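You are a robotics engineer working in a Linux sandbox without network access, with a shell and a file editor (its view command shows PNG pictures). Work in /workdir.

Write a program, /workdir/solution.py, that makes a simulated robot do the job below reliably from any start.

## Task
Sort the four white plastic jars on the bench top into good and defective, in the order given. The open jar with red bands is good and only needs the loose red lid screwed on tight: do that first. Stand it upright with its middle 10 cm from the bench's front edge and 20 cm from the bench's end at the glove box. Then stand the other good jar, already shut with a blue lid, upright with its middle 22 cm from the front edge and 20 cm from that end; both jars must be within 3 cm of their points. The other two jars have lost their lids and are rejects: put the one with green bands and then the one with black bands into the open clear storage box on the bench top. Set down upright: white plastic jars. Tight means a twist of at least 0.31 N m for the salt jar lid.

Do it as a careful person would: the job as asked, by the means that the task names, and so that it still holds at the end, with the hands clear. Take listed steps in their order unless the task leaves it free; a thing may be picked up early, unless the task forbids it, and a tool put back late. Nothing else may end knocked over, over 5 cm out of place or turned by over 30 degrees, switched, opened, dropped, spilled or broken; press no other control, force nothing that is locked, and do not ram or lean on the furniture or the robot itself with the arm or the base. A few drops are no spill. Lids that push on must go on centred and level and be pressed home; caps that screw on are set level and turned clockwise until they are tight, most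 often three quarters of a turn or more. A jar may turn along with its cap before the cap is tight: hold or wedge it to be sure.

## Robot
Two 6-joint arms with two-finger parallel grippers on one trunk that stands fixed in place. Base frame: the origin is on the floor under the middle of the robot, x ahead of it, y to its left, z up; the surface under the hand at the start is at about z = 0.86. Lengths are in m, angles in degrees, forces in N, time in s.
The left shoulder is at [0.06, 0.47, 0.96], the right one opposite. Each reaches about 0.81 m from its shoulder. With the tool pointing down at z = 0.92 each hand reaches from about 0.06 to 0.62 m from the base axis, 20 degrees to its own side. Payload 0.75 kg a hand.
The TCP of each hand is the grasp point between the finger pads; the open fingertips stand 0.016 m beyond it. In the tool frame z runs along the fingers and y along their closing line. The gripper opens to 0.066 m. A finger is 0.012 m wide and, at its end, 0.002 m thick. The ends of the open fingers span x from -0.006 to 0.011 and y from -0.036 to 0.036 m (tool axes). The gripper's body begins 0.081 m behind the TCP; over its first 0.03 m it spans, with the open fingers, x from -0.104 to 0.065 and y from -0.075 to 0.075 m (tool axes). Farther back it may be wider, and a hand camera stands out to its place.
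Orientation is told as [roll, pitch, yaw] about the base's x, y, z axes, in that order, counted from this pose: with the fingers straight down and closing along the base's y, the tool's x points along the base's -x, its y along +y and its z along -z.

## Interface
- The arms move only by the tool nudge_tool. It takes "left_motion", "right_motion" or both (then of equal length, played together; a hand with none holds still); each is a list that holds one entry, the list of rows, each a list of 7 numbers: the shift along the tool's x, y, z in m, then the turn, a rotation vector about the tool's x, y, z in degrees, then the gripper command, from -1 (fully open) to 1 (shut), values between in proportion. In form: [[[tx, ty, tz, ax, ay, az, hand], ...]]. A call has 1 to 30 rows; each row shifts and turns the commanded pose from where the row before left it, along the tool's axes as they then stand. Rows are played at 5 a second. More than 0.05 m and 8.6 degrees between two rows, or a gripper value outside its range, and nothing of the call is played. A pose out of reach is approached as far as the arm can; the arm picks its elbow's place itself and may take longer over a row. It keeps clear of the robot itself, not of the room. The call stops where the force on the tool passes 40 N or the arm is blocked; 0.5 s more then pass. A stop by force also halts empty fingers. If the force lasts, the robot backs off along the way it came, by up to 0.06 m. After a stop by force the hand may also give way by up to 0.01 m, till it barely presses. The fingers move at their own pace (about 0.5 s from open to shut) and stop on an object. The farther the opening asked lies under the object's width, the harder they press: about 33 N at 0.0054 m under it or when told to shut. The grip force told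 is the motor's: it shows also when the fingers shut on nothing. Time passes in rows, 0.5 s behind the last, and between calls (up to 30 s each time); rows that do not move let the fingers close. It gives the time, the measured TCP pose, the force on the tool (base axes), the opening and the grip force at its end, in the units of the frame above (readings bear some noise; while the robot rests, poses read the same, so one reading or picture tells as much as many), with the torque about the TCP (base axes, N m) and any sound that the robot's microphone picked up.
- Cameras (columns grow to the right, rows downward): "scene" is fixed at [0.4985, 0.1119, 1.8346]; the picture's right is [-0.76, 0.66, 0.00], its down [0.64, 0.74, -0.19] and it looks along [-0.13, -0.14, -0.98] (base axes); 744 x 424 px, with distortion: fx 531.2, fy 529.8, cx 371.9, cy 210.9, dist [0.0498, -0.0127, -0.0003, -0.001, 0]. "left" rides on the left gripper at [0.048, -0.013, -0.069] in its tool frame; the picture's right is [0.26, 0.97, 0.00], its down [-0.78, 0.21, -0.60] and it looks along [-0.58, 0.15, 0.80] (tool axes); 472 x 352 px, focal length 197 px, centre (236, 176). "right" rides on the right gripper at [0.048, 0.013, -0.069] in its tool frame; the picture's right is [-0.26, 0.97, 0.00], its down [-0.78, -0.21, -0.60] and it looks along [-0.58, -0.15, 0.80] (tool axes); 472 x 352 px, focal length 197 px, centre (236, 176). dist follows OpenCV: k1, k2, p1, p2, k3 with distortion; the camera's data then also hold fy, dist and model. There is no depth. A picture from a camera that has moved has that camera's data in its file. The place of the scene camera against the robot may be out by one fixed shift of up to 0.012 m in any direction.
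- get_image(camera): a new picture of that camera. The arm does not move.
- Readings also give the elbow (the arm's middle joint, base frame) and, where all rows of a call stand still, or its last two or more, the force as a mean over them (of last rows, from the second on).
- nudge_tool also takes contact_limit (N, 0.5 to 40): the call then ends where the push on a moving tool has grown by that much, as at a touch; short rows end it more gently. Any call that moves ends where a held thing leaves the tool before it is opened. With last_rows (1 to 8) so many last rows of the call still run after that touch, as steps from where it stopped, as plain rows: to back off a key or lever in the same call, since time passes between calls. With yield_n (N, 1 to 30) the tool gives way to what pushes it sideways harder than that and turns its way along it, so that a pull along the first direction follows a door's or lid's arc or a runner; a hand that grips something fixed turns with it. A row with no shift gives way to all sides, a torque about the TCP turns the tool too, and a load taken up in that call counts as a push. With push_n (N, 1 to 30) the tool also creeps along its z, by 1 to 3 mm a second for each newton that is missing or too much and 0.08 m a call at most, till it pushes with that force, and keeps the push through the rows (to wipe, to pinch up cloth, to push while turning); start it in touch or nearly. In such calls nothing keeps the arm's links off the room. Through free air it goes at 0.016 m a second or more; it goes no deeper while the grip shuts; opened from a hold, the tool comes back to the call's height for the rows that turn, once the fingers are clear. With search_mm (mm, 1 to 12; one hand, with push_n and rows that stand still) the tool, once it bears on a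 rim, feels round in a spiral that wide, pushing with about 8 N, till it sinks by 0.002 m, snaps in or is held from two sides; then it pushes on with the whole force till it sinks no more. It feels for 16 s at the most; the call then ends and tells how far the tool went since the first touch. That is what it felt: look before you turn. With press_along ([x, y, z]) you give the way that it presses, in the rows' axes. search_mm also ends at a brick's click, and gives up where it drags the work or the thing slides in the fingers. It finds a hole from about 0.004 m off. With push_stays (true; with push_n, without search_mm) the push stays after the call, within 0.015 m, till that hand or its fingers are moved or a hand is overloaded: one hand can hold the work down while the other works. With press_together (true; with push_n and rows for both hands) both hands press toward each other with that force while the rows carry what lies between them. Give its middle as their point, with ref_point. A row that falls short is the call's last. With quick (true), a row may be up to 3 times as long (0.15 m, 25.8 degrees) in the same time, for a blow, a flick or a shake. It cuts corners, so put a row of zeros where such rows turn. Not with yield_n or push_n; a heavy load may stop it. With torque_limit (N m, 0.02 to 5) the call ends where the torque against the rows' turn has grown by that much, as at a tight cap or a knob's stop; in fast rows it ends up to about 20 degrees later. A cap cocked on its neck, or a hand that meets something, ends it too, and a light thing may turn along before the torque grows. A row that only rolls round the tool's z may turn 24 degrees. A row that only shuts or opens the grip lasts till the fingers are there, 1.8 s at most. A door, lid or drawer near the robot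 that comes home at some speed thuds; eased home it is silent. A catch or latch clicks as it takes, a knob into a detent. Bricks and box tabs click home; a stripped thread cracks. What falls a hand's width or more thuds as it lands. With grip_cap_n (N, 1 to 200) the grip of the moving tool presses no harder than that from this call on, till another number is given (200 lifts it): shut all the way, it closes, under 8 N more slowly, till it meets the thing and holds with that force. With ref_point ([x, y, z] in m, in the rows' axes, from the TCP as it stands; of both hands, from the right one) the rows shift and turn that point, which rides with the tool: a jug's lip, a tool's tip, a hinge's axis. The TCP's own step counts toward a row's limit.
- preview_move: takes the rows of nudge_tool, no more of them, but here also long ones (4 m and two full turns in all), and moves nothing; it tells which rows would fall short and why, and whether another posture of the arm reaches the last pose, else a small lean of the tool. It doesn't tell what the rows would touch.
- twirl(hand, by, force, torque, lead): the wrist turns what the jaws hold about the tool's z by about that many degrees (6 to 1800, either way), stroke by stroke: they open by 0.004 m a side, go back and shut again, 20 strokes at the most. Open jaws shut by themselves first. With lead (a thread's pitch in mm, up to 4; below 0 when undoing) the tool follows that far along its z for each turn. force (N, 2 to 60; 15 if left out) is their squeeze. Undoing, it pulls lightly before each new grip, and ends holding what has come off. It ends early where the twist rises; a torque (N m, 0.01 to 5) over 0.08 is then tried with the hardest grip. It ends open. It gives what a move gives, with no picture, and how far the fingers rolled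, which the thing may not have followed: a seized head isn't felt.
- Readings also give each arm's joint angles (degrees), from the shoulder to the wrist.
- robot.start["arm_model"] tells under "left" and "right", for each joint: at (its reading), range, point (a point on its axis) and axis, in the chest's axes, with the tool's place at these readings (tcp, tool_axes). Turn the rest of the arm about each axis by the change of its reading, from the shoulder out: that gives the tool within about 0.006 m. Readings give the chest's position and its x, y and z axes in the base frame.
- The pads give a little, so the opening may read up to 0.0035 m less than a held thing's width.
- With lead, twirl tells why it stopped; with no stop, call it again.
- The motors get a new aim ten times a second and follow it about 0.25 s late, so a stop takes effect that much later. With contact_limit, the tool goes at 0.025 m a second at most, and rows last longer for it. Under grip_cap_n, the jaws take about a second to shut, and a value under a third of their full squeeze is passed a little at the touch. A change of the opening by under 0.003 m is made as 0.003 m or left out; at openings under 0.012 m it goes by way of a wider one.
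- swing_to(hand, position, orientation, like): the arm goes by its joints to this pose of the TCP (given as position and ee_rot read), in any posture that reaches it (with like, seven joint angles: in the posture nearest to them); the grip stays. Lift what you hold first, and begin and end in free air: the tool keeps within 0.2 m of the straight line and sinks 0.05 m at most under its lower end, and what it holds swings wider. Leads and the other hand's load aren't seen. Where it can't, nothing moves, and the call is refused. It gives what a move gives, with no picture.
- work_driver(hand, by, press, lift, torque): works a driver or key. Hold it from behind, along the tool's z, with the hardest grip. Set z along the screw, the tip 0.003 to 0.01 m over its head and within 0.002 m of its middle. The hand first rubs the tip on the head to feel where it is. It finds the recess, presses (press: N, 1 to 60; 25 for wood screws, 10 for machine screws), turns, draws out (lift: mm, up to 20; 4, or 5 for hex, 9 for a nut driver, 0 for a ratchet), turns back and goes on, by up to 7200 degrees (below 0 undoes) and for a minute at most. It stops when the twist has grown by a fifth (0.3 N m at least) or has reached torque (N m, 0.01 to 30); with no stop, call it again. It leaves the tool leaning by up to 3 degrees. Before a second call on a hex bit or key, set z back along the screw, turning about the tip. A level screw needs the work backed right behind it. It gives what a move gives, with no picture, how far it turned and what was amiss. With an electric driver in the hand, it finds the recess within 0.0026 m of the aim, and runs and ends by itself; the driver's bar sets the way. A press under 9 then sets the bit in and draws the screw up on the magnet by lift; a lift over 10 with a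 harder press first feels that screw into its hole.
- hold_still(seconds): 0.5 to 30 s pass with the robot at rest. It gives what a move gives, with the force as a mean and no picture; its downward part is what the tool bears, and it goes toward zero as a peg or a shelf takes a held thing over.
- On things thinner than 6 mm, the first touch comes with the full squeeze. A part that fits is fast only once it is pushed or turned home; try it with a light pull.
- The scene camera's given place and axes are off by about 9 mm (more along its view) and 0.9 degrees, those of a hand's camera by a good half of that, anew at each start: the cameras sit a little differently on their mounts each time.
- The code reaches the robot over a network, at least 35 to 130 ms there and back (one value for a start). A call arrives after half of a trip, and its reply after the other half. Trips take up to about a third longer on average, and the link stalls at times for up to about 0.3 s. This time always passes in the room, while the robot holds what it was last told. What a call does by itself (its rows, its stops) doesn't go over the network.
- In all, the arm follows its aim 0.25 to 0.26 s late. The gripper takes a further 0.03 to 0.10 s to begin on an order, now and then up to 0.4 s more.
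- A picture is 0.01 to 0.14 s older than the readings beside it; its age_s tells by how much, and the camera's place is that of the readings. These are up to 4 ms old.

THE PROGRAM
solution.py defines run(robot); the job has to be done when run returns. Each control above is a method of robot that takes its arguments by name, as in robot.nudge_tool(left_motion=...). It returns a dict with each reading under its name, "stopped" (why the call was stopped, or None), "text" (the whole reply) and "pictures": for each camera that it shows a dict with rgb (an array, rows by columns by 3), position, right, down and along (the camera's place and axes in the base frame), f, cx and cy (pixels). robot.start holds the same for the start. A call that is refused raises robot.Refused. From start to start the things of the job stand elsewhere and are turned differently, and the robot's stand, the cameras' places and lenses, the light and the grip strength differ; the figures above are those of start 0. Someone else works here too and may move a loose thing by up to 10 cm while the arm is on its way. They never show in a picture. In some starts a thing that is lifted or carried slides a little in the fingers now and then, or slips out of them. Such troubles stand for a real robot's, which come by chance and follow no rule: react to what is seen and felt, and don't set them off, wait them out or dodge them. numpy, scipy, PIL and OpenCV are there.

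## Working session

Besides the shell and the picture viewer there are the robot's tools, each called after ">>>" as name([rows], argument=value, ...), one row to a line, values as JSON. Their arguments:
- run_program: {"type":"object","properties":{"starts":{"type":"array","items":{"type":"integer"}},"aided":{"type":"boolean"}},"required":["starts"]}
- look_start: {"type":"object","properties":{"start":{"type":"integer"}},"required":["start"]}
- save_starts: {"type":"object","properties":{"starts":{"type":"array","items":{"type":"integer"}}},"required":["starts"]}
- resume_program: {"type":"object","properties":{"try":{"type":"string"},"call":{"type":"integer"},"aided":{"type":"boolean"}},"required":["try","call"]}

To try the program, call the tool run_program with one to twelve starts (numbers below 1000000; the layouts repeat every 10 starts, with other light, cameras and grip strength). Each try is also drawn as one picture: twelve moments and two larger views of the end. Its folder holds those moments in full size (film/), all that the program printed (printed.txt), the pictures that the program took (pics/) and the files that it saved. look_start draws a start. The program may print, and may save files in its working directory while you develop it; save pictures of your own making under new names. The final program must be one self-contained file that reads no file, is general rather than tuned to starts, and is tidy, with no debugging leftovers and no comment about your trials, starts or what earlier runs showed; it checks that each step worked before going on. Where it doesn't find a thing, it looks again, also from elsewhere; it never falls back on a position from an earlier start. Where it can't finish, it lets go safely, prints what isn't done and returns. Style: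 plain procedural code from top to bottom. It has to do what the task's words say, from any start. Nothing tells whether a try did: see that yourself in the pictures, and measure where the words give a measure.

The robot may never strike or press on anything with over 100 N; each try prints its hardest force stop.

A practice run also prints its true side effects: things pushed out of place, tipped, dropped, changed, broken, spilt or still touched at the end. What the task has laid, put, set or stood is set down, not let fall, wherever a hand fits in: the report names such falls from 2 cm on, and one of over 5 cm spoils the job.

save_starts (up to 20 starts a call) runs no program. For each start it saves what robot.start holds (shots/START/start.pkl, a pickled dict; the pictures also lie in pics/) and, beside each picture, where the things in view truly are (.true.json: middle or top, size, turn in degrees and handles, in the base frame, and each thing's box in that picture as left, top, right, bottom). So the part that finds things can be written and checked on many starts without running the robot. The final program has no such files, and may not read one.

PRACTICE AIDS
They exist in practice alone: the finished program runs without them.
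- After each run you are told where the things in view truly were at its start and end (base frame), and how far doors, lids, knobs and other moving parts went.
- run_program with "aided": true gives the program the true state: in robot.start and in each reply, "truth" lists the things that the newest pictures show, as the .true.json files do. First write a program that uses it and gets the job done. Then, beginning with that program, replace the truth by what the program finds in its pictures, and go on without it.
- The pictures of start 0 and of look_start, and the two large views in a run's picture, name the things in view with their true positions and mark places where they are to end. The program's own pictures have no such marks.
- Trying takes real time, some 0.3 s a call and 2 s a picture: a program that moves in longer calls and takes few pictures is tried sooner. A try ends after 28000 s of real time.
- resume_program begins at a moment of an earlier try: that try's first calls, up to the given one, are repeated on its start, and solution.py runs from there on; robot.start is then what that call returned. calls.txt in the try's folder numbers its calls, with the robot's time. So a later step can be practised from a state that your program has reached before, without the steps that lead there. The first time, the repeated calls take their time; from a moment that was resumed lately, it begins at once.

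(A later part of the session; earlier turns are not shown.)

```bash
cd /workdir && sed -n 1575,1648p solution.py; sed -n 1755,1862p solution.py; ls runs | tail -30
```

```text
        sites = [(plan["cost"] + 4 * length(site - place), site) for plan, site in sites if plan]
        if not sites:
            raise Trouble("there is no place where both hands get at the jar with red bands")
        bring(world, "salt", min(sites, key=lambda entry: entry[0])[1])


def roll(world, hand, angle, rows, **options):
    """Turns the wrist's last joint alone and counts how far the lid goes along.
    Returns whether the call ended at its torque limit."""
    before = world["q"][hand][5]
    path = world["aim"][hand] + np.linspace(0, angle, rows + 1)[1:, None] * np.eye(6)[5]
    stopped = follow(world, hand, path, **options)
    if world["grip"][hand] > 0:
        world["screwed"] += world["q"][hand][5] - before
    if stopped and "torque" not in stopped:
        raise Trouble(f"the {hand} hand was stopped: {stopped}")
    return bool(stopped)


def screw(world, hand):
    """Turns the lid clockwise, stroke by stroke, until the wrist has felt it tight several times.
    A lid that binds too early is taken to be cocked, and is turned back and gripped anew."""
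    tcp, axes = true_tool(world, hand, world["aim"][hand])[:2]
    first, felt = world["aim"][hand][5], 0
    for _ in range(9):
        set_grip(world, hand, 0)
        if not 0.044 < world["opening"][hand] < 0.055:
            raise Trouble("the fingers did not close on the red lid")
        move_to(world, hand, tcp - 0.0015 * UP, axes, 0.003, tries=0)
        snug = roll(world, hand, STROKE, 30, torque_limit=0.2)
        while snug and felt < 6 and world["q"][hand][5] - first < STROKE + 6 * DEG:
            roll(world, hand, 1.5 * DEG, 1)
            twist = world["reply"][hand + "_ft_torque"][2]
            felt += (twist > 0.4) + 2 * (twist > 0.55)
            if twist > 0.33 and world["screwed"] < LEAST_THREAD:
                snug, felt = roll(world, hand, first - world["aim"][hand][5], 12), 0
        if felt >= 6:
            return
        set_grip(world, hand, FULL_OPENING)
        roll(world, hand, first - world["aim"][hand][5], 12)
        move_to(world, hand, tcp, axes, 0.001)
    raise Trouble("the red lid does not get tight")


def tighten(world):
    """One hand holds the jar by its body while the other screws the lid tight."""
    plan = plan_tightening(world, place_of(world, "salt"), 0.75)
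    if plan is None:
        raise Trouble("both hands can't get at the jar with red bands")
    holder, capper = plan["holder"], other_hand(plan["holder"])
    park(world, capper)
    reach_for(world, holder, "salt", BODY_GRIP * UP, *plan["hold"], stages=(HOVER, 0.045, 0.015, 0))
    set_grip(world, holder, 0)
    if not 0.054 < world["opening"][holder] < 0.063:
        raise Trouble("the fingers did not close on the jar with red bands")
    axes = aim(0, plan["heading"])
    reach_for(world, capper, "salt", CAP_GRIP * UP + axes @ [0.002, 0, 0], axes, 1, stages=(0.05, 0.03, 0))
    screw(world, capper)
    world["lids"]["salt"] = LID_SHUT
    back_off(world, capper)
    park(world, capper)
    back_off(world, holder)
    if not inspect(world, holder, "salt"):
        raise Lost("salt")


# ---------------------------------------------------------------- standing a toppled jar up

# Tool axes, in the jar's own, for gripping its body as it lies. Those from the mouth's side also let it be stood up.
BODY_GRIPS = np.array([aim(tilt * DEG, spin * DEG) @ turn(2, flip) for tilt, spin, flip
                       in product((35, 48, 60, 74, 90, 105, 120, 135), (-24, -12, 0, 12, 24), (0, np.pi))])
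MOUTH_GRIPS = BODY_GRIPS[BODY_GRIPS[:, 2, 2] < -0.1]


# ---------------------------------------------------------------- the job

def cap(world):
    if "salt" not in world["lids"]:
        make_room(world, 0.92)
        bring(world, "lid", "mouth")
    if world["lids"]["salt"] == LID_LOOSE:
        make_room(world, 0.75)
        tighten(world)


def stand(world, name, from_front):
    goal = np.r_[to_base(world, (from_front, -0.20)), BENCH_Z]
    if length(place_of(world, name) - goal) > 0.015:
        bring(world, name, goal)
    if length(place_of(world, name) - goal) > 0.015:
        raise Trouble(f"{TITLES[name]} is off its point")


def reject(world, name):
    if not in_box(world, place_of(world, name)):
        bring(world, name, "box")
    if not in_box(world, place_of(world, name)):
        raise Trouble(f"{TITLES[name]} is not in the box")


def missing(world):
    return [name for name in JARS + ("box",) + ("lid",) * ("salt" not in world["lids"]) if name not in things(world)]


def find_everything(world):
    """Looks for all that has no known place. Until it is tight, the red lid is sought on the bench, then on its jar."""
    if "salt" in missing(world) and world["lids"].get("salt") == LID_LOOSE:
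        del world["lids"]["salt"]
    if missing(world) or world["corner"] is None:
        survey(world, missing(world))
    if "lid" in missing(world):
        world["lids"]["salt"] = LID_LOOSE
        forget(world, "salt")
        survey(world, missing(world))
    if world["corner"] is None:
        raise Trouble("the bench's corner is not to be seen")
    if missing(world):
        raise Lost(missing(world)[0])


def free_hands(world):
    """Sets down what is held, opens both hands and parks them, the higher hand first."""
    held = world["held"]
    if held:
        for spot in free_spots(world, held["name"], held_pose(world)[0], 0.03)[:60:10]:
            try:
                put_down(world, spot)
            except Trouble:
                pass
            if not world["held"]:
                break
        else:
            (tcp, axes), foot = tool_now(world, held["hand"]), held_pose(world)[0]
            world["held"] = None
            slide(world, held["hand"], tcp + (BENCH_Z - foot[2]) * UP, axes, contact_limit=15)
    for hand in sorted(HANDS, key=lambda hand: -tool_now(world, hand)[0][2]):
        if world["grip"][hand] > -1 or tool_now(world, hand)[0][2] < BENCH_Z + 0.13:
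            back_off(world, hand)
        try:
            park(world, hand)
        except Trouble as trouble:
            print(f"Could not park: {trouble}.")


def persist(world, step, *arguments):
    """Tries a step up to five times, with free hands and a fresh look after each failure. Returns whether it worked."""
    for _ in range(5):
        try:
            find_everything(world)
            for name in sorted(world["lying"]):
                stand_up(world, name)
            step(world, *arguments)
            return True
        except Lost as lost:
            print(f"Lost sight of {TITLES[lost.args[0]]}.")
            free_hands(world)
            if lost.args[0] in world["boxed"]:
                print("It was let go on the box's floor, but is not seen standing there.")
            else:
                forget(world, lost.args[0])
        except Trouble as trouble:
            print(f"Trouble: {trouble}.")
            free_hands(world)
            inspect(world, "scene")
    return False


def run(robot):
    world = new_world(robot)
    steps = [("screwing the red lid on tight", cap),
             ("standing the jar with red bands on its point", stand, "salt", 0.10),
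             ("standing the jar with the blue lid on its point", stand, "blue", 0.22),
             ("putting the jar with green bands into the box", reject, "green"),
             ("putting the jar with black bands into the box", reject, "black")]
    for _ in range(2):
        for number, (_, step, *arguments) in enumerate(steps):
            if not persist(world, step, *arguments):
                print("Not done: " + "; ".join(entry[0] for entry in steps[number:]) + ".")
                return
        free_hands(world)
        inspect(world, "scene")
    print("Done.")
057_start619
058_start619
059_start561
059_start562
059_start571
059_start572
060_start620
060_start621
060_start622
060_start623
060_start624
060_start625
060_start626
060_start627
060_start628
060_start629
061_start622
062_start623
063_start623
064_start623
065_start630
065_start631
065_start632
065_start633
065_start634
065_start635
065_start636
065_start637
065_start638
065_start639
```

```bash
cd /workdir && sed -n 1,56p solution.py; sed -n 845,912p solution.py; cat runs/065_start630/calls.txt | awk 'NR>=110 && NR<=250' | tr '\n' ';' | cut -c1-6000
```

```text
"""Sort four jars: cap and stand the two good ones, put the two rejects into the box.

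The program fits the outlines of jars, lid, box and its own fingers to its pictures. One least-squares
estimate holds both where the things are and how far arms and cameras are off their readings.
Every step is planned on that estimate, checked by a close look, and checked again when it is done.
Lengths are in metres and angles in radians unless a name or comment says otherwise.
"""
from itertools import product

import cv2
import numpy as np
from scipy.ndimage import map_coordinates
from scipy.spatial.transform import Rotation

DEG = np.pi / 180
UP = np.array([0.0, 0.0, 1.0])
HANDS = ("left", "right")
BENCH_Z = 0.86
JARS = ("salt", "blue", "green", "black")
TITLES = {"salt": "the jar with red bands", "blue": "the jar with the blue lid", "green": "the jar with green bands",
          "black": "the jar with black bands", "lid": "the red lid", "box": "the storage box"}
COLOURS = {"salt": "red", "lid": "red", "blue": "blue", "green": "green", "black": "black"}

# Shapes: profiles as (radius, height), the box as (half width, half length, height).
BODY = [(0.0275, 0.0), (0.0301, 0.003), (0.0301, 0.060), (0.0278, 0.066), (0.0235, 0.074)]
NECK = [(0.0227, 0.074), (0.0227, 0.093)]
COLLAR = [(0.0248, 0.0755), (0.0248, 0.078)]
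LID = [(0.0254, 0.0), (0.0255, 0.015), (0.0246, 0.016)]
LID_LOOSE, LID_SHUT = 0.083, 0.080
JAR_RADIUS, JAR_SWEEP = 0.03, 0.062
UPRIGHT, LYING = 0.0, 90 * DEG
LID_GRIP, BODY_GRIP, NECK_GRIP = 0.0135, 0.054, 0.087
BOX = (0.0745, 0.131, 0.103)
BOX_FLOOR = 0.005
# Each fingertip's outline as the hand camera sees it, in tool axes, with y counted from the gripping face.
FINGERTIPS = np.array([[[-25.7, 12.5, -15], [-1.1, -1.0, 12.9], [7.8, 0.8, 18.0], [14.5, 14.8, -15]],
                       [[-12.1, -3.1, -15], [-1.3, -0.2, 15.7], [8.4, -0.5, 16.6], [15.0, -14.0, -15]]]) / 1000

# The arms: upper arm (ahead, up), forearm, wrist to TCP; joint senses against the model used here.
UPPER_ARM, FOREARM, HAND_LENGTH = (0.05955, 0.3), 0.3, 0.1997
SENSE = {"left": np.array([-1, 1, 1, -1, 1, -1]), "right": np.ones(6)}
REAL_JOINTS = [0, 1, 3, 4, 5, 6]
FINGERS_DOWN = np.diag([-1.0, 1.0, -1.0])
FULL_OPENING = 0.066


class Trouble(Exception):
    """A step that did not work."""


class Lost(Trouble):
    """The named thing is not where it was thought to be."""


# ---------------------------------------------------------------- kinematics

        world["mount"][hand] = (place - tcp) @ axes, axes.T @ camera_axes
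        start_afresh(world, hand)
    return world


def call(world, control, **arguments):
    """Runs one of the robot's controls and notes its readings. Returns why it was stopped or refused, or None."""
    try:
        reply = getattr(world["robot"], control)(**arguments)
    except world["robot"].Refused as refusal:
        return f"refused: {refusal}"
    note_readings(world, reply)
    world["at rest"] = control == "hold_still"
    if world["held"] and world["opening"][world["held"]["hand"]] < 0.035:
        name = world["held"]["name"]
        start_afresh(world, world["held"]["hand"])
        world["last seen"][name], world["held"] = held_pose(world)[0], None
        print(f"{TITLES[name].capitalize()} has slipped out of the fingers.")
        raise Lost(name)
    return reply["stopped"]


def look(world, camera):
    """A new view. Pictures trail the readings, so the arms come to rest first."""
    if not world["at rest"]:
        call(world, "hold_still", seconds=0.5)
    view = make_view(world, camera, world["robot"].get_image(camera=camera)["pictures"][camera])
    if world["held"]:
        see_held(world, view)
    return view


# ---------------------------------------------------------------- moving the arms

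def softness(q):
    """How far the soft joints sag from their order, and how far friction holds them back when they move."""
    reach = length(forward(q)[2][:2])
    return (np.array([0, 3.0 * reach, 0.4, 0, 0.15, 0]) * DEG,
            np.array([0.15, 0.5 + 1.2 * reach, 0.45, 0.22, 0.2, 0.18]) * DEG)


def start_afresh(world, hand):
    """Takes the arm's order to be the one that holds it where it is."""
    q = world["q"][hand]
    world["aim"][hand], world["order"][hand] = q.copy(), q - softness(q)[0]
    world["lean"][hand], world["trim"][hand] = np.zeros(6), np.zeros(6)


def send(world, hand, orders, **options):
    """Plays joint orders as rows. Returns why the robot stopped, or None."""
    rows = []
    for order in orders:
        tcps, frames = forward(np.array([world["order"][hand], order]))[:2]
        parts = int(max(length(tcps[1] - tcps[0]) / 0.045, length(to_vector(frames[0].T @ frames[1])) / (8 * DEG))) + 1
        tcps, frames = forward(np.linspace(world["order"][hand], order, parts + 1))[:2]
        for k in range(parts):
            shift, swing = (tcps[k + 1] - tcps[k]) @ frames[k], to_vector(frames[k].T @ frames[k + 1])
            rows.append(np.r_[shift, swing / DEG, world["grip"][hand]].tolist())
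        world["order"][hand] = order
    for first in range(0, len(rows), 30):
        stopped = call(world, "nudge_tool", **{hand + "_motion": [rows[first:first + 30]]}, **options)
        if stopped:
            start_afresh(world, hand)
            return stopped
    return None


def follow(world, hand, path, **options):
110 117.9 s nudge_tool;111 118.7 s nudge_tool;112 120.1 s nudge_tool;113 121.5 s swing_to;114 122.9 s swing_to;115 124.0 s hold_still;116 124.1 s get_image;117 125.4 s nudge_tool;118 126.4 s nudge_tool;119 127.4 s nudge_tool;120 128.2 s nudge_tool;121 129.2 s hold_still;122 129.3 s get_image;123 130.8 s nudge_tool;124 131.6 s nudge_tool;125 133.1 s nudge_tool;126 133.9 s nudge_tool;127 134.7 s nudge_tool;128 141.2 s nudge_tool;129 142.7 s nudge_tool;130 145.6 s nudge_tool;131 146.4 s nudge_tool;132 147.4 s nudge_tool;133 148.2 s nudge_tool;134 149.6 s nudge_tool;135 150.4 s nudge_tool;136 151.2 s nudge_tool;137 158.2 s nudge_tool;138 159.6 s nudge_tool;139 162.6 s nudge_tool;140 163.4 s nudge_tool;141 164.4 s nudge_tool;142 165.2 s nudge_tool;143 166.8 s nudge_tool;144 167.6 s nudge_tool;145 168.4 s nudge_tool;146 175.0 s nudge_tool;147 176.4 s nudge_tool;148 179.3 s nudge_tool;149 180.2 s nudge_tool;150 181.0 s nudge_tool;151 182.4 s nudge_tool;152 183.2 s nudge_tool;153 184.0 s nudge_tool;154 190.4 s nudge_tool;155 191.2 s nudge_tool;156 192.0 s nudge_tool;157 192.8 s nudge_tool;158 193.6 s nudge_tool;159 194.3 s nudge_tool;160 195.1 s nudge_tool;161 195.9 s nudge_tool;162 196.8 s nudge_tool;163 198.2 s nudge_tool;164 199.8 s nudge_tool;165 201.2 s swing_to;166 202.6 s swing_to;167 204.0 s swing_to;168 205.4 s nudge_tool;169 207.0 s nudge_tool;170 208.1 s hold_still;171 208.2 s get_image;172 210.4 s swing_to;173 212.1 s swing_to;174 213.8 s swing_to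;175 215.3 s swing_to;176 216.4 s hold_still;177 216.5 s get_image;178 217.9 s nudge_tool;179 218.9 s nudge_tool;180 219.9 s nudge_tool;181 221.0 s nudge_tool;182 222.0 s nudge_tool;183 222.8 s nudge_tool;184 223.9 s hold_still;185 223.9 s get_image;186 225.6 s nudge_tool;187 226.6 s nudge_tool;188 227.4 s nudge_tool;189 228.8 s nudge_tool;190 229.8 s nudge_tool;191 230.6 s nudge_tool;192 231.7 s hold_still;193 231.8 s get_image;194 231.9 s get_image;195 232.2 s get_image;196 235.7 s nudge_tool;197 236.5 s nudge_tool;198 237.5 s nudge_tool;199 238.4 s nudge_tool;200 239.6 s hold_still;201 239.7 s get_image;202 239.9 s get_image;203 240.2 s get_image;204 241.1 s nudge_tool;205 242.1 s nudge_tool;206 243.1 s nudge_tool;207 243.9 s nudge_tool;208 245.0 s hold_still;209 245.1 s get_image;210 246.1 s nudge_tool;211 246.9 s nudge_tool;212 247.7 s nudge_tool;213 248.5 s nudge_tool;214 249.7 s nudge_tool;215 250.9 s nudge_tool;216 252.3 s nudge_tool;217 254.0 s nudge_tool;218 255.1 s hold_still;219 255.2 s get_image;220 256.9 s swing_to;221 258.0 s hold_still;222 258.1 s get_image;223 259.5 s nudge_tool;224 260.3 s nudge_tool;225 261.4 s hold_still;226 261.5 s get_image;227 263.1 s nudge_tool;228 263.9 s nudge_tool;229 265.3 s nudge_tool;230 266.3 s nudge_tool;231 267.1 s nudge_tool;232 268.1 s hold_still;233 268.2 s get_image;234 268.4 s get_image;235 268.8 s get_image;236 273.7 s nudge_tool;237 274.5 s nudge_tool;238 275.3 s nudge_tool;239 276.4 s hold_still;240 276.5 s get_image;241 276.6 s get_image;242 276.9 s get_image;243 277.8 s nudge_tool;244 278.6 s nudge_tool;245 279.7 s hold_still;246 279.8 s get_image;247 280.7 s nudge_tool;248 281.5 s nudge_tool;249 282.3 s nudge_tool;250 283.3 s nudge_tool;
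```

```bash
cd /workdir && for s in 630 631 632 633 634 635 636 637 638 639; do echo "== $s"; python3 - <<EOF
rows=[l.split() for l in open('runs/065_start$s/calls.txt') if l.strip()]
t=[float(r[1]) for r in rows]; n=[r[3] for r in rows]
# runs of nudge_tool calls
i=0
while i<len(n):
    if n[i]=='nudge_tool':
        j=i
        while j+1<len(n) and n[j+1]=='nudge_tool': j+=1
        if j-i>=14:
            print(rows[i][0],'-',rows[j][0],' '.join(f"{rows[k][0]}:{t[k]-t[k-1]:.1f}" for k in range(i,j+1)))
        i=j+1
    else: i+=1
EOF
done; cat runs/061_start622/solution.py | tail -30; cat runs/061_start622/printed.txt | tail -20
```

```text
== 630
74 - 88 74:1.5 75:1.0 76:1.0 77:1.0 78:0.8 79:0.8 80:0.8 81:0.8 82:0.8 83:1.2 84:0.7 85:1.2 86:1.2 87:1.4 88:2.0
123 - 164 123:1.5 124:0.8 125:1.5 126:0.8 127:0.8 128:6.5 129:1.5 130:2.9 131:0.8 132:1.0 133:0.8 134:1.4 135:0.8 136:0.8 137:7.0 138:1.4 139:3.0 140:0.8 141:1.0 142:0.8 143:1.6 144:0.8 145:0.8 146:6.6 147:1.4 148:2.9 149:0.9 150:0.8 151:1.4 152:0.8 153:0.8 154:6.4 155:0.8 156:0.8 157:0.8 158:0.8 159:0.7 160:0.8 161:0.8 162:0.9 163:1.4 164:1.6
== 631
69 - 84 69:1.5 70:1.0 71:1.0 72:1.0 73:0.9 74:0.8 75:0.8 76:0.8 77:0.7 78:0.8 79:1.2 80:0.8 81:1.1 82:1.2 83:1.6 84:1.8
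118 - 155 118:1.3 119:1.0 120:0.9 121:1.0 122:0.8 123:1.3 124:0.9 125:1.0 126:8.0 127:1.8 128:2.9 129:0.8 130:1.0 131:0.7 132:1.4 133:0.8 134:0.8 135:6.9 136:1.4 137:3.0 138:0.8 139:1.0 140:0.9 141:0.8 142:1.4 143:0.8 144:0.8 145:7.1 146:0.7 147:0.8 148:0.8 149:0.8 150:0.7 151:0.8 152:0.8 153:0.7 154:1.4 155:1.6
== 632
105 - 134 105:1.5 106:1.1 107:0.9 108:1.0 109:1.0 110:0.8 111:0.8 112:0.9 113:0.8 114:0.8 115:0.8 116:1.0 117:1.0 118:1.0 119:1.0 120:1.0 121:1.0 122:1.0 123:1.0 124:0.7 125:0.8 126:0.9 127:0.8 128:0.8 129:1.2 130:0.7 131:1.7 132:2.1 133:2.0 134:1.9
169 - 202 169:1.5 170:1.0 171:0.8 172:1.4 173:0.8 174:0.7 175:7.0 176:1.4 177:3.2 178:0.8 179:1.0 180:1.0 181:0.8 182:1.4 183:0.8 184:0.7 185:7.4 186:1.4 187:3.1 188:0.8 189:0.8 190:1.4 191:0.8 192:0.8 193:6.7 194:0.8 195:0.8 196:0.8 197:0.8 198:0.8 199:1.0 200:0.8 201:1.4 202:1.7
== 633
72 - 86 72:1.4 73:1.0 74:1.0 75:1.0 76:0.8 77:0.9 78:0.8 79:0.8 80:0.8 81:1.2 82:0.8 83:2.0 84:1.2 85:1.4 86:1.8
123 - 155 123:1.4 124:1.0 125:0.8 126:1.4 127:0.8 128:0.8 129:7.4 130:1.4 131:3.1 132:0.8 133:0.8 134:1.6 135:0.8 136:1.0 137:7.4 138:1.4 139:3.0 140:0.8 141:0.8 142:1.4 143:0.8 144:0.8 145:7.8 146:0.8 147:0.8 148:0.8 149:0.8 150:0.8 151:0.8 152:0.9 153:0.8 154:1.4 155:1.6
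== 634
74 - 141 74:1.4 75:1.0 76:1.0 77:0.9 78:1.0 79:0.7 80:0.8 81:0.8 82:0.7 83:0.8 84:0.8 85:0.9 86:1.0 87:1.0 88:0.9 89:1.0 90:1.0 91:0.7 92:0.8 93:1.0 94:0.7 95:0.8 96:0.8 97:0.9 98:1.0 99:0.9 100:1.0 101:1.0 102:0.9 103:0.8 104:0.8 105:0.7 106:1.0 107:0.7 108:0.9 109:0.7 110:0.8 111:0.8 112:0.8 113:0.7 114:0.8 115:0.9 116:1.0 117:1.0 118:0.9 119:1.0 120:0.7 121:0.8 122:0.8 123:0.7 124:0.8 125:0.8 126:0.9 127:1.0 128:1.0 129:0.7 130:0.8 131:0.7 132:0.8 133:0.8 134:0.7 135:0.8 136:0.8 137:0.7 138:0.8 139:0.8 140:1.1 141:0.8
154 - 201 154:1.5 155:0.9 156:1.0 157:1.0 158:0.9 159:1.0 160:1.0 161:0.7 162:0.8 163:0.8 164:0.7 165:0.8 166:0.8 167:0.9 168:1.0 169:1.0 170:0.8 171:0.8 172:0.7 173:0.9 174:0.8 175:0.7 176:1.0 177:0.9 178:1.0 179:0.8 180:0.7 181:0.8 182:0.8 183:0.8 184:0.7 185:1.0 186:0.9 187:1.0 188:1.0 189:0.9 190:1.0 191:0.7 192:0.8 193:0.8 194:0.7 195:0.8 196:1.2 197:0.7 198:1.2 199:1.2 200:1.2 201:1.8
233 - 264 233:1.4 234:0.8 235:1.4 236:0.7 237:0.8 238:6.6 239:1.8 240:2.9 241:0.8 242:0.8 243:1.4 244:0.8 245:0.7 246:6.6 247:1.8 248:3.0 249:0.8 250:0.8 251:1.4 252:0.7 253:0.8 254:6.6 255:0.7 256:0.8 257:0.8 258:0.7 259:0.8 260:0.8 261:0.7 262:0.8 263:1.4 264:1.5
== 635
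115 - 152 115:1.4 116:1.0 117:1.0 118:1.2 119:0.8 120:1.5 121:0.8 122:0.8 123:9.1 124:1.4 125:3.0 126:0.9 127:1.0 128:1.0 129:0.8 130:1.5 131:0.8 132:0.8 133:6.6 134:1.4 135:3.1 136:0.9 137:1.0 138:1.0 139:0.8 140:1.5 141:0.8 142:0.8 143:6.0 144:0.8 145:0.8 146:0.8 147:0.9 148:0.8 149:0.8 150:0.8 151:1.4 152:1.6
== 636
158 - 173 158:1.4 159:0.9 160:1.0 161:0.9 162:1.0 163:0.7 164:0.8 165:0.8 166:0.7 167:0.9 168:1.1 169:0.8 170:1.6 171:1.6 172:1.8 173:1.7
212 - 249 212:1.3 213:1.0 214:0.8 215:1.5 216:0.8 217:1.0 218:6.5 219:1.2 220:3.0 221:0.7 222:1.0 223:1.0 224:0.9 225:1.0 226:0.8 227:1.3 228:0.8 229:0.8 230:7.7 231:1.4 232:3.0 233:0.7 234:1.0 235:0.7 236:1.4 237:0.8 238:0.9 239:8.1 240:0.8 241:0.7 242:0.8 243:0.8 244:0.7 245:0.8 246:0.8 247:0.8 248:1.2 249:1.6
== 637
67 - 122 67:1.6 68:1.0 69:1.0 70:1.0 71:0.8 72:0.9 73:0.8 74:0.8 75:0.9 76:0.9 77:0.8 78:0.8 79:0.9 80:0.8 81:0.8 82:0.9 83:1.0 84:1.0 85:1.1 86:1.1 87:1.0 88:0.8 89:0.9 90:0.8 91:0.8 92:1.0 93:0.8 94:1.0 95:1.1 96:1.0 97:1.0 98:0.8 99:0.8 100:0.9 101:0.8 102:0.8 103:0.9 104:1.1 105:0.8 106:0.8 107:0.9 108:0.8 109:0.8 110:0.8 111:1.1 112:0.8 113:0.8 114:0.8 115:0.8 116:0.9 117:1.2 118:0.8 119:2.1 120:2.2 121:1.2 122:1.8
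168 - 205 168:1.4 169:1.0 170:1.0 171:1.1 172:0.8 173:1.9 174:0.8 175:0.9 176:6.6 177:1.4 178:3.0 179:0.9 180:1.0 181:1.4 182:0.9 183:0.8 184:7.9 185:2.3 186:3.0 187:0.8 188:1.0 189:1.0 190:1.0 191:1.1 192:0.8 193:1.4 194:0.9 195:0.8 196:6.0 197:0.8 198:0.9 199:0.8 200:0.8 201:0.8 202:0.8 203:0.9 204:1.4 205:1.9
== 638
67 - 82 67:1.2 68:1.0 69:1.0 70:0.9 71:1.0 72:0.8 73:0.7 74:0.8 75:0.9 76:0.7 77:1.2 78:0.8 79:1.1 80:1.7 81:1.3 82:1.8
115 - 147 115:1.3 116:0.8 117:1.3 118:0.9 119:0.8 120:8.5 121:1.4 122:3.1 123:0.7 124:0.9 125:1.4 126:0.8 127:0.8 128:10.2 129:1.3 130:3.0 131:0.8 132:0.7 133:1.4 134:0.8 135:0.7 136:8.5 137:0.8 138:0.8 139:0.7 140:0.8 141:0.7 142:0.8 143:0.8 144:0.7 145:0.8 146:1.3 147:1.6
== 639
66 - 111 66:1.5 67:1.0 68:0.8 69:0.7 70:0.8 71:0.8 72:0.8 73:0.8 74:0.9 75:1.0 76:0.8 77:0.8 78:0.7 79:0.8 80:0.9 81:0.8 82:0.9 83:1.0 84:1.0 85:1.0 86:0.7 87:0.8 88:0.8 89:0.8 90:0.8 91:0.8 92:0.9 93:0.8 94:0.8 95:0.7 96:0.8 97:0.8 98:0.8 99:1.0 100:0.9 101:0.8 102:0.8 103:0.8 104:0.7 105:0.8 106:1.2 107:0.8 108:1.2 109:1.7 110:1.4 111:1.7
144 - 178 144:1.4 145:0.8 146:1.3 147:0.9 148:0.8 149:8.2 150:1.3 151:3.0 152:0.8 153:1.0 154:1.0 155:0.7 156:1.4 157:0.8 158:0.7 159:7.4 160:1.4 161:3.0 162:0.7 163:1.0 164:0.8 165:1.4 166:0.8 167:0.8 168:8.6 169:0.8 170:0.7 171:0.8 172:0.8 173:0.8 174:0.8 175:0.7 176:0.8 177:1.2 178:1.6
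def run(robot):
    r=robot.start
    for h in ("left","right"): print(h,[r[h+k] for k in ("_position","_ee_rot","_force","_ft_torque","_opening","_grasp_force")])
    print(r["stopped"], [l for l in r["text"].splitlines() if "sound" in l or "heard" in l])
    for cam in ("scene", "left"):
        t=robot.get_image(camera=cam).get("truth") or []
        print([(x["name"],x["centre"],x["yaw"],x["tilt"]) for x in t if x["name"] in ("zirconia jar","salt jar lid","salt jar")])
left [[0.3471, 0.0719, 0.9624], [2.4, -1.1, 12.5], [-1.6, 1.8, 0.7], [-0.06, 0.15, 0.55], 0.0493, 28.6]
right [[0.3302, 0.072, 0.9197], [-3.7, -76.7, 45.8], [-0.4, -1.5, -1.0], [0.0, -0.36, -0.58], 0.0575, 28.1]
None []
[('salt jar', [0.342, 0.065, 0.907], -91.0, 1), ('zirconia jar', [0.538, -0.147, 0.906], -94.0, 0), ('salt jar lid', [0.341, 0.065, 0.949], 58.0, 1)]
[('salt jar', [0.342, 0.065, 0.907], -91.0, 1), ('zirconia jar', [0.538, -0.147, 0.906], -94.0, 0), ('salt jar lid', [0.341, 0.065, 0.949], 58.0, 1)]
```

```bash
cd /workdir && cp runs/061_start622/solution.py solution.py && cat solution.py
```

```text
def run(robot):
    r=robot.start
    for h in ("left","right"): print(h,[r[h+k] for k in ("_position","_ee_rot","_force","_ft_torque","_opening","_grasp_force")])
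    print(r["stopped"], [l for l in r["text"].splitlines() if "sound" in l or "heard" in l])
    for cam in ("scene", "left"):
        t=robot.get_image(camera=cam).get("truth") or []
        print([(x["name"],x["centre"],x["yaw"],x["tilt"]) for x in t if x["name"] in ("zirconia jar","salt jar lid","salt jar")])
```

>>> resume_program(try="065_start630", call=162, aided=true)

```text
start 630: the program ran to its end; ended at 197 s after 2 calls; force stops 0; side effects: salt jar is still touched; salt jar/cap is still touched; picture: runs/066_start630/film.png
truly, at the start (base frame, m): salt jar middle [0.401, 0.108, 0.906], turned 127.0 degrees; front strip of the bench top [0.42, -0.6, 0.86], turned -90.0 degrees; alumina jar middle [0.581, 0.082, 0.906], turned -171.0 degrees; zirconia jar middle [0.599, -0.058, 0.906], turned -111.0 degrees; top storage box middle [0.454, -0.302, 0.911], turned 176.0 degrees; carbon black jar middle [0.427, -0.072, 0.906], turned 33.0 degrees; salt jar lid middle [0.375, 0.01, 0.868], turned -90.0 degrees; alumina jar lid middle [0.581, 0.082, 0.948], turned -171.0 degrees; airlock door clamp middle [0.693, 0.095, 1.1], turned to -0.0 degrees (shut 0.0, open 90.0); argon refill valve middle [0.683, 0.247, 1.025], turned to -0.0 degrees (shut 0.0, open 90.0)
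truly, at the end (base frame, m): salt jar middle [0.402, 0.107, 0.907], turned 127.0 degrees; front strip of the bench top [0.42, -0.6, 0.86], turned -90.0 degrees; alumina jar middle [0.581, 0.082, 0.906], turned -171.0 degrees; zirconia jar middle [0.599, -0.058, 0.906], turned -111.0 degrees; top storage box middle [0.454, -0.302, 0.911], turned 176.0 degrees; carbon black jar middle [0.427, -0.072, 0.906], turned 33.0 degrees; salt jar lid middle [0.402, 0.107, 0.949], turned -70.0 degrees; alumina jar lid middle [0.581, 0.082, 0.948], turned -171.0 degrees; sponge middle [0.645, 0.19, 0.876]; argon refill valve middle [0.683, 0.247, 1.025], turned to -0.0 degrees (shut 0.0, open 90.0); airlock door clamp middle [0.693, 0.095, 1.1], turned to -0.0 degrees (shut 0.0, open 90.0); box lamp button middle [0.707, 0.247, 0.925], slid to -0.0 (shut 0.0, open 0.002); marker pen middle [0.635, 0.35, 0.869], turned -82.0 degrees; vacuum valve middle [0.683, 0.382, 1.025], turned to -0.0 degrees (shut 0.0, open 90.0); vacuum pump button middle [0.707, 0.38, 0.925], slid to -0.0 (shut 0.0, open 0.002)
truly, parts that move: airlock door clamp turns from 0 (shut) to 90 (open) degrees: -0 at the start, -0 to -0 on the way, -0 at the end; argon refill valve turns from 0 (shut) to 90 (open) degrees: -0 at the start, -0 to -0 on the way, -0 at the end; box lamp button slides from 0 (shut) to 2 (open) mm: -0 at the start, -0 to -0 on the way, -0 at the end; vacuum valve turns from 0 (shut) to 90 (open) degrees: -0 at the start, -0 to -0 on the way, -0 at the end; vacuum pump button slides from 0 (shut) to 2 (open) mm: -0 at the start, -0 to -0 on the way, -0 at the end
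left [[0.408, 0.1117, 0.9591], [-5.1, 0.8, 170.3], [2.7, -4.0, 2.5], [0.1, 0.31, 0.6], 0.05, 24.0]
right [[0.3882, 0.1225, 0.9188], [-4.4, -77.4, 38.1], [-2.0, -2.6, 0.0], [0.05, -0.34, -0.66], 0.0581, 24.0]
None []
[('salt jar', [0.402, 0.107, 0.907], 127.0, 0), ('zirconia jar', [0.599, -0.058, 0.906], -111.0, 0), ('salt jar lid', [0.402, 0.107, 0.949], -70.0, 0)]
[('salt jar', [0.402, 0.107, 0.907], 127.0, 0), ('zirconia jar', [0.599, -0.058, 0.906], -111.0, 0), ('salt jar lid', [0.402, 0.107, 0.949], -70.0, 0)]
```

>>> resume_program(try="065_start632", call=200, aided=true)

```text
start 632: the program ran to its end; ended at 226 s after 2 calls; force stops 0; side effects: salt jar is still touched; salt jar/cap is still touched; picture: runs/067_start632/film.png
truly, at the start (base frame, m): salt jar middle [0.38, 0.015, 0.906], turned -90.0 degrees; front strip of the bench top [0.42, -0.6, 0.86], turned -90.0 degrees; alumina jar middle [0.552, -0.022, 0.906], turned 55.0 degrees; zirconia jar middle [0.538, -0.147, 0.906], turned -94.0 degrees; top storage box middle [0.412, -0.4, 0.911], turned 9.0 degrees; carbon black jar middle [0.396, -0.16, 0.906], turned 6.0 degrees; salt jar lid middle [0.34, -0.065, 0.868], turned -90.0 degrees; alumina jar lid middle [0.552, -0.022, 0.948], turned 55.0 degrees; airlock door clamp middle [0.693, 0.095, 1.1], turned to -0.0 degrees (shut 0.0, open 90.0); sponge middle [0.61, 0.115, 0.876]
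truly, at the end (base frame, m): salt jar middle [0.341, 0.049, 0.908], turned -90.0 degrees; front strip of the bench top [0.42, -0.6, 0.86], turned -90.0 degrees; alumina jar middle [0.552, -0.022, 0.906], turned 55.0 degrees; zirconia jar middle [0.538, -0.147, 0.906], turned -94.0 degrees; top storage box middle [0.412, -0.4, 0.911], turned 9.0 degrees; carbon black jar middle [0.396, -0.16, 0.906], turned 6.0 degrees; salt jar lid middle [0.341, 0.049, 0.95], turned 61.0 degrees; alumina jar lid middle [0.552, -0.022, 0.948], turned 55.0 degrees; sponge middle [0.61, 0.115, 0.876]; marker pen middle [0.6, 0.275, 0.869], turned -82.0 degrees; airlock door clamp middle [0.693, 0.095, 1.1], turned to -0.0 degrees (shut 0.0, open 90.0); argon refill valve middle [0.683, 0.247, 1.025], turned to -0.0 degrees (shut 0.0, open 90.0); box lamp button middle [0.707, 0.247, 0.925], slid to -0.0 (shut 0.0, open 0.002)
truly, parts that move: airlock door clamp turns from 0 (shut) to 90 (open) degrees: -0 at the start, -0 to -0 on the way, -0 at the end; argon refill valve turns from 0 (shut) to 90 (open) degrees: -0 at the start, -0 to -0 on the way, -0 at the end; box lamp button slides from 0 (shut) to 2 (open) mm: -0 at the start, -0 to -0 on the way, -0 at the end; vacuum valve turns from 0 (shut) to 90 (open) degrees: -0 at the start, -0 to -0 on the way, -0 at the end; vacuum pump button slides from 0 (shut) to 2 (open) mm: -0 at the start, -0 to -0 on the way, -0 at the end
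left [[0.3453, 0.055, 0.9616], [-2.8, 1.4, -166.1], [7.3, -12.4, 6.0], [0.39, 0.36, 0.52], 0.0487, 32.5]
right [[0.3282, 0.0548, 0.9199], [-5.2, -76.7, 47.2], [0.7, 0.2, 1.2], [-0.14, -0.23, -0.39], 0.0575, 33.0]
None []
[('salt jar', [0.341, 0.049, 0.908], -90.0, 1), ('zirconia jar', [0.538, -0.147, 0.906], -94.0, 0), ('salt jar lid', [0.341, 0.049, 0.95], 61.0, 1)]
[('salt jar', [0.341, 0.049, 0.908], -90.0, 1), ('zirconia jar', [0.538, -0.147, 0.906], -94.0, 0), ('salt jar lid', [0.341, 0.049, 0.95], 61.0, 1)]
```

```bash
cd /workdir && cp tmp/solution_v065.py solution.py && md5sum solution.py
```

```text
f6574e8cc20a422bb52c8a278d919c79  solution.py
```

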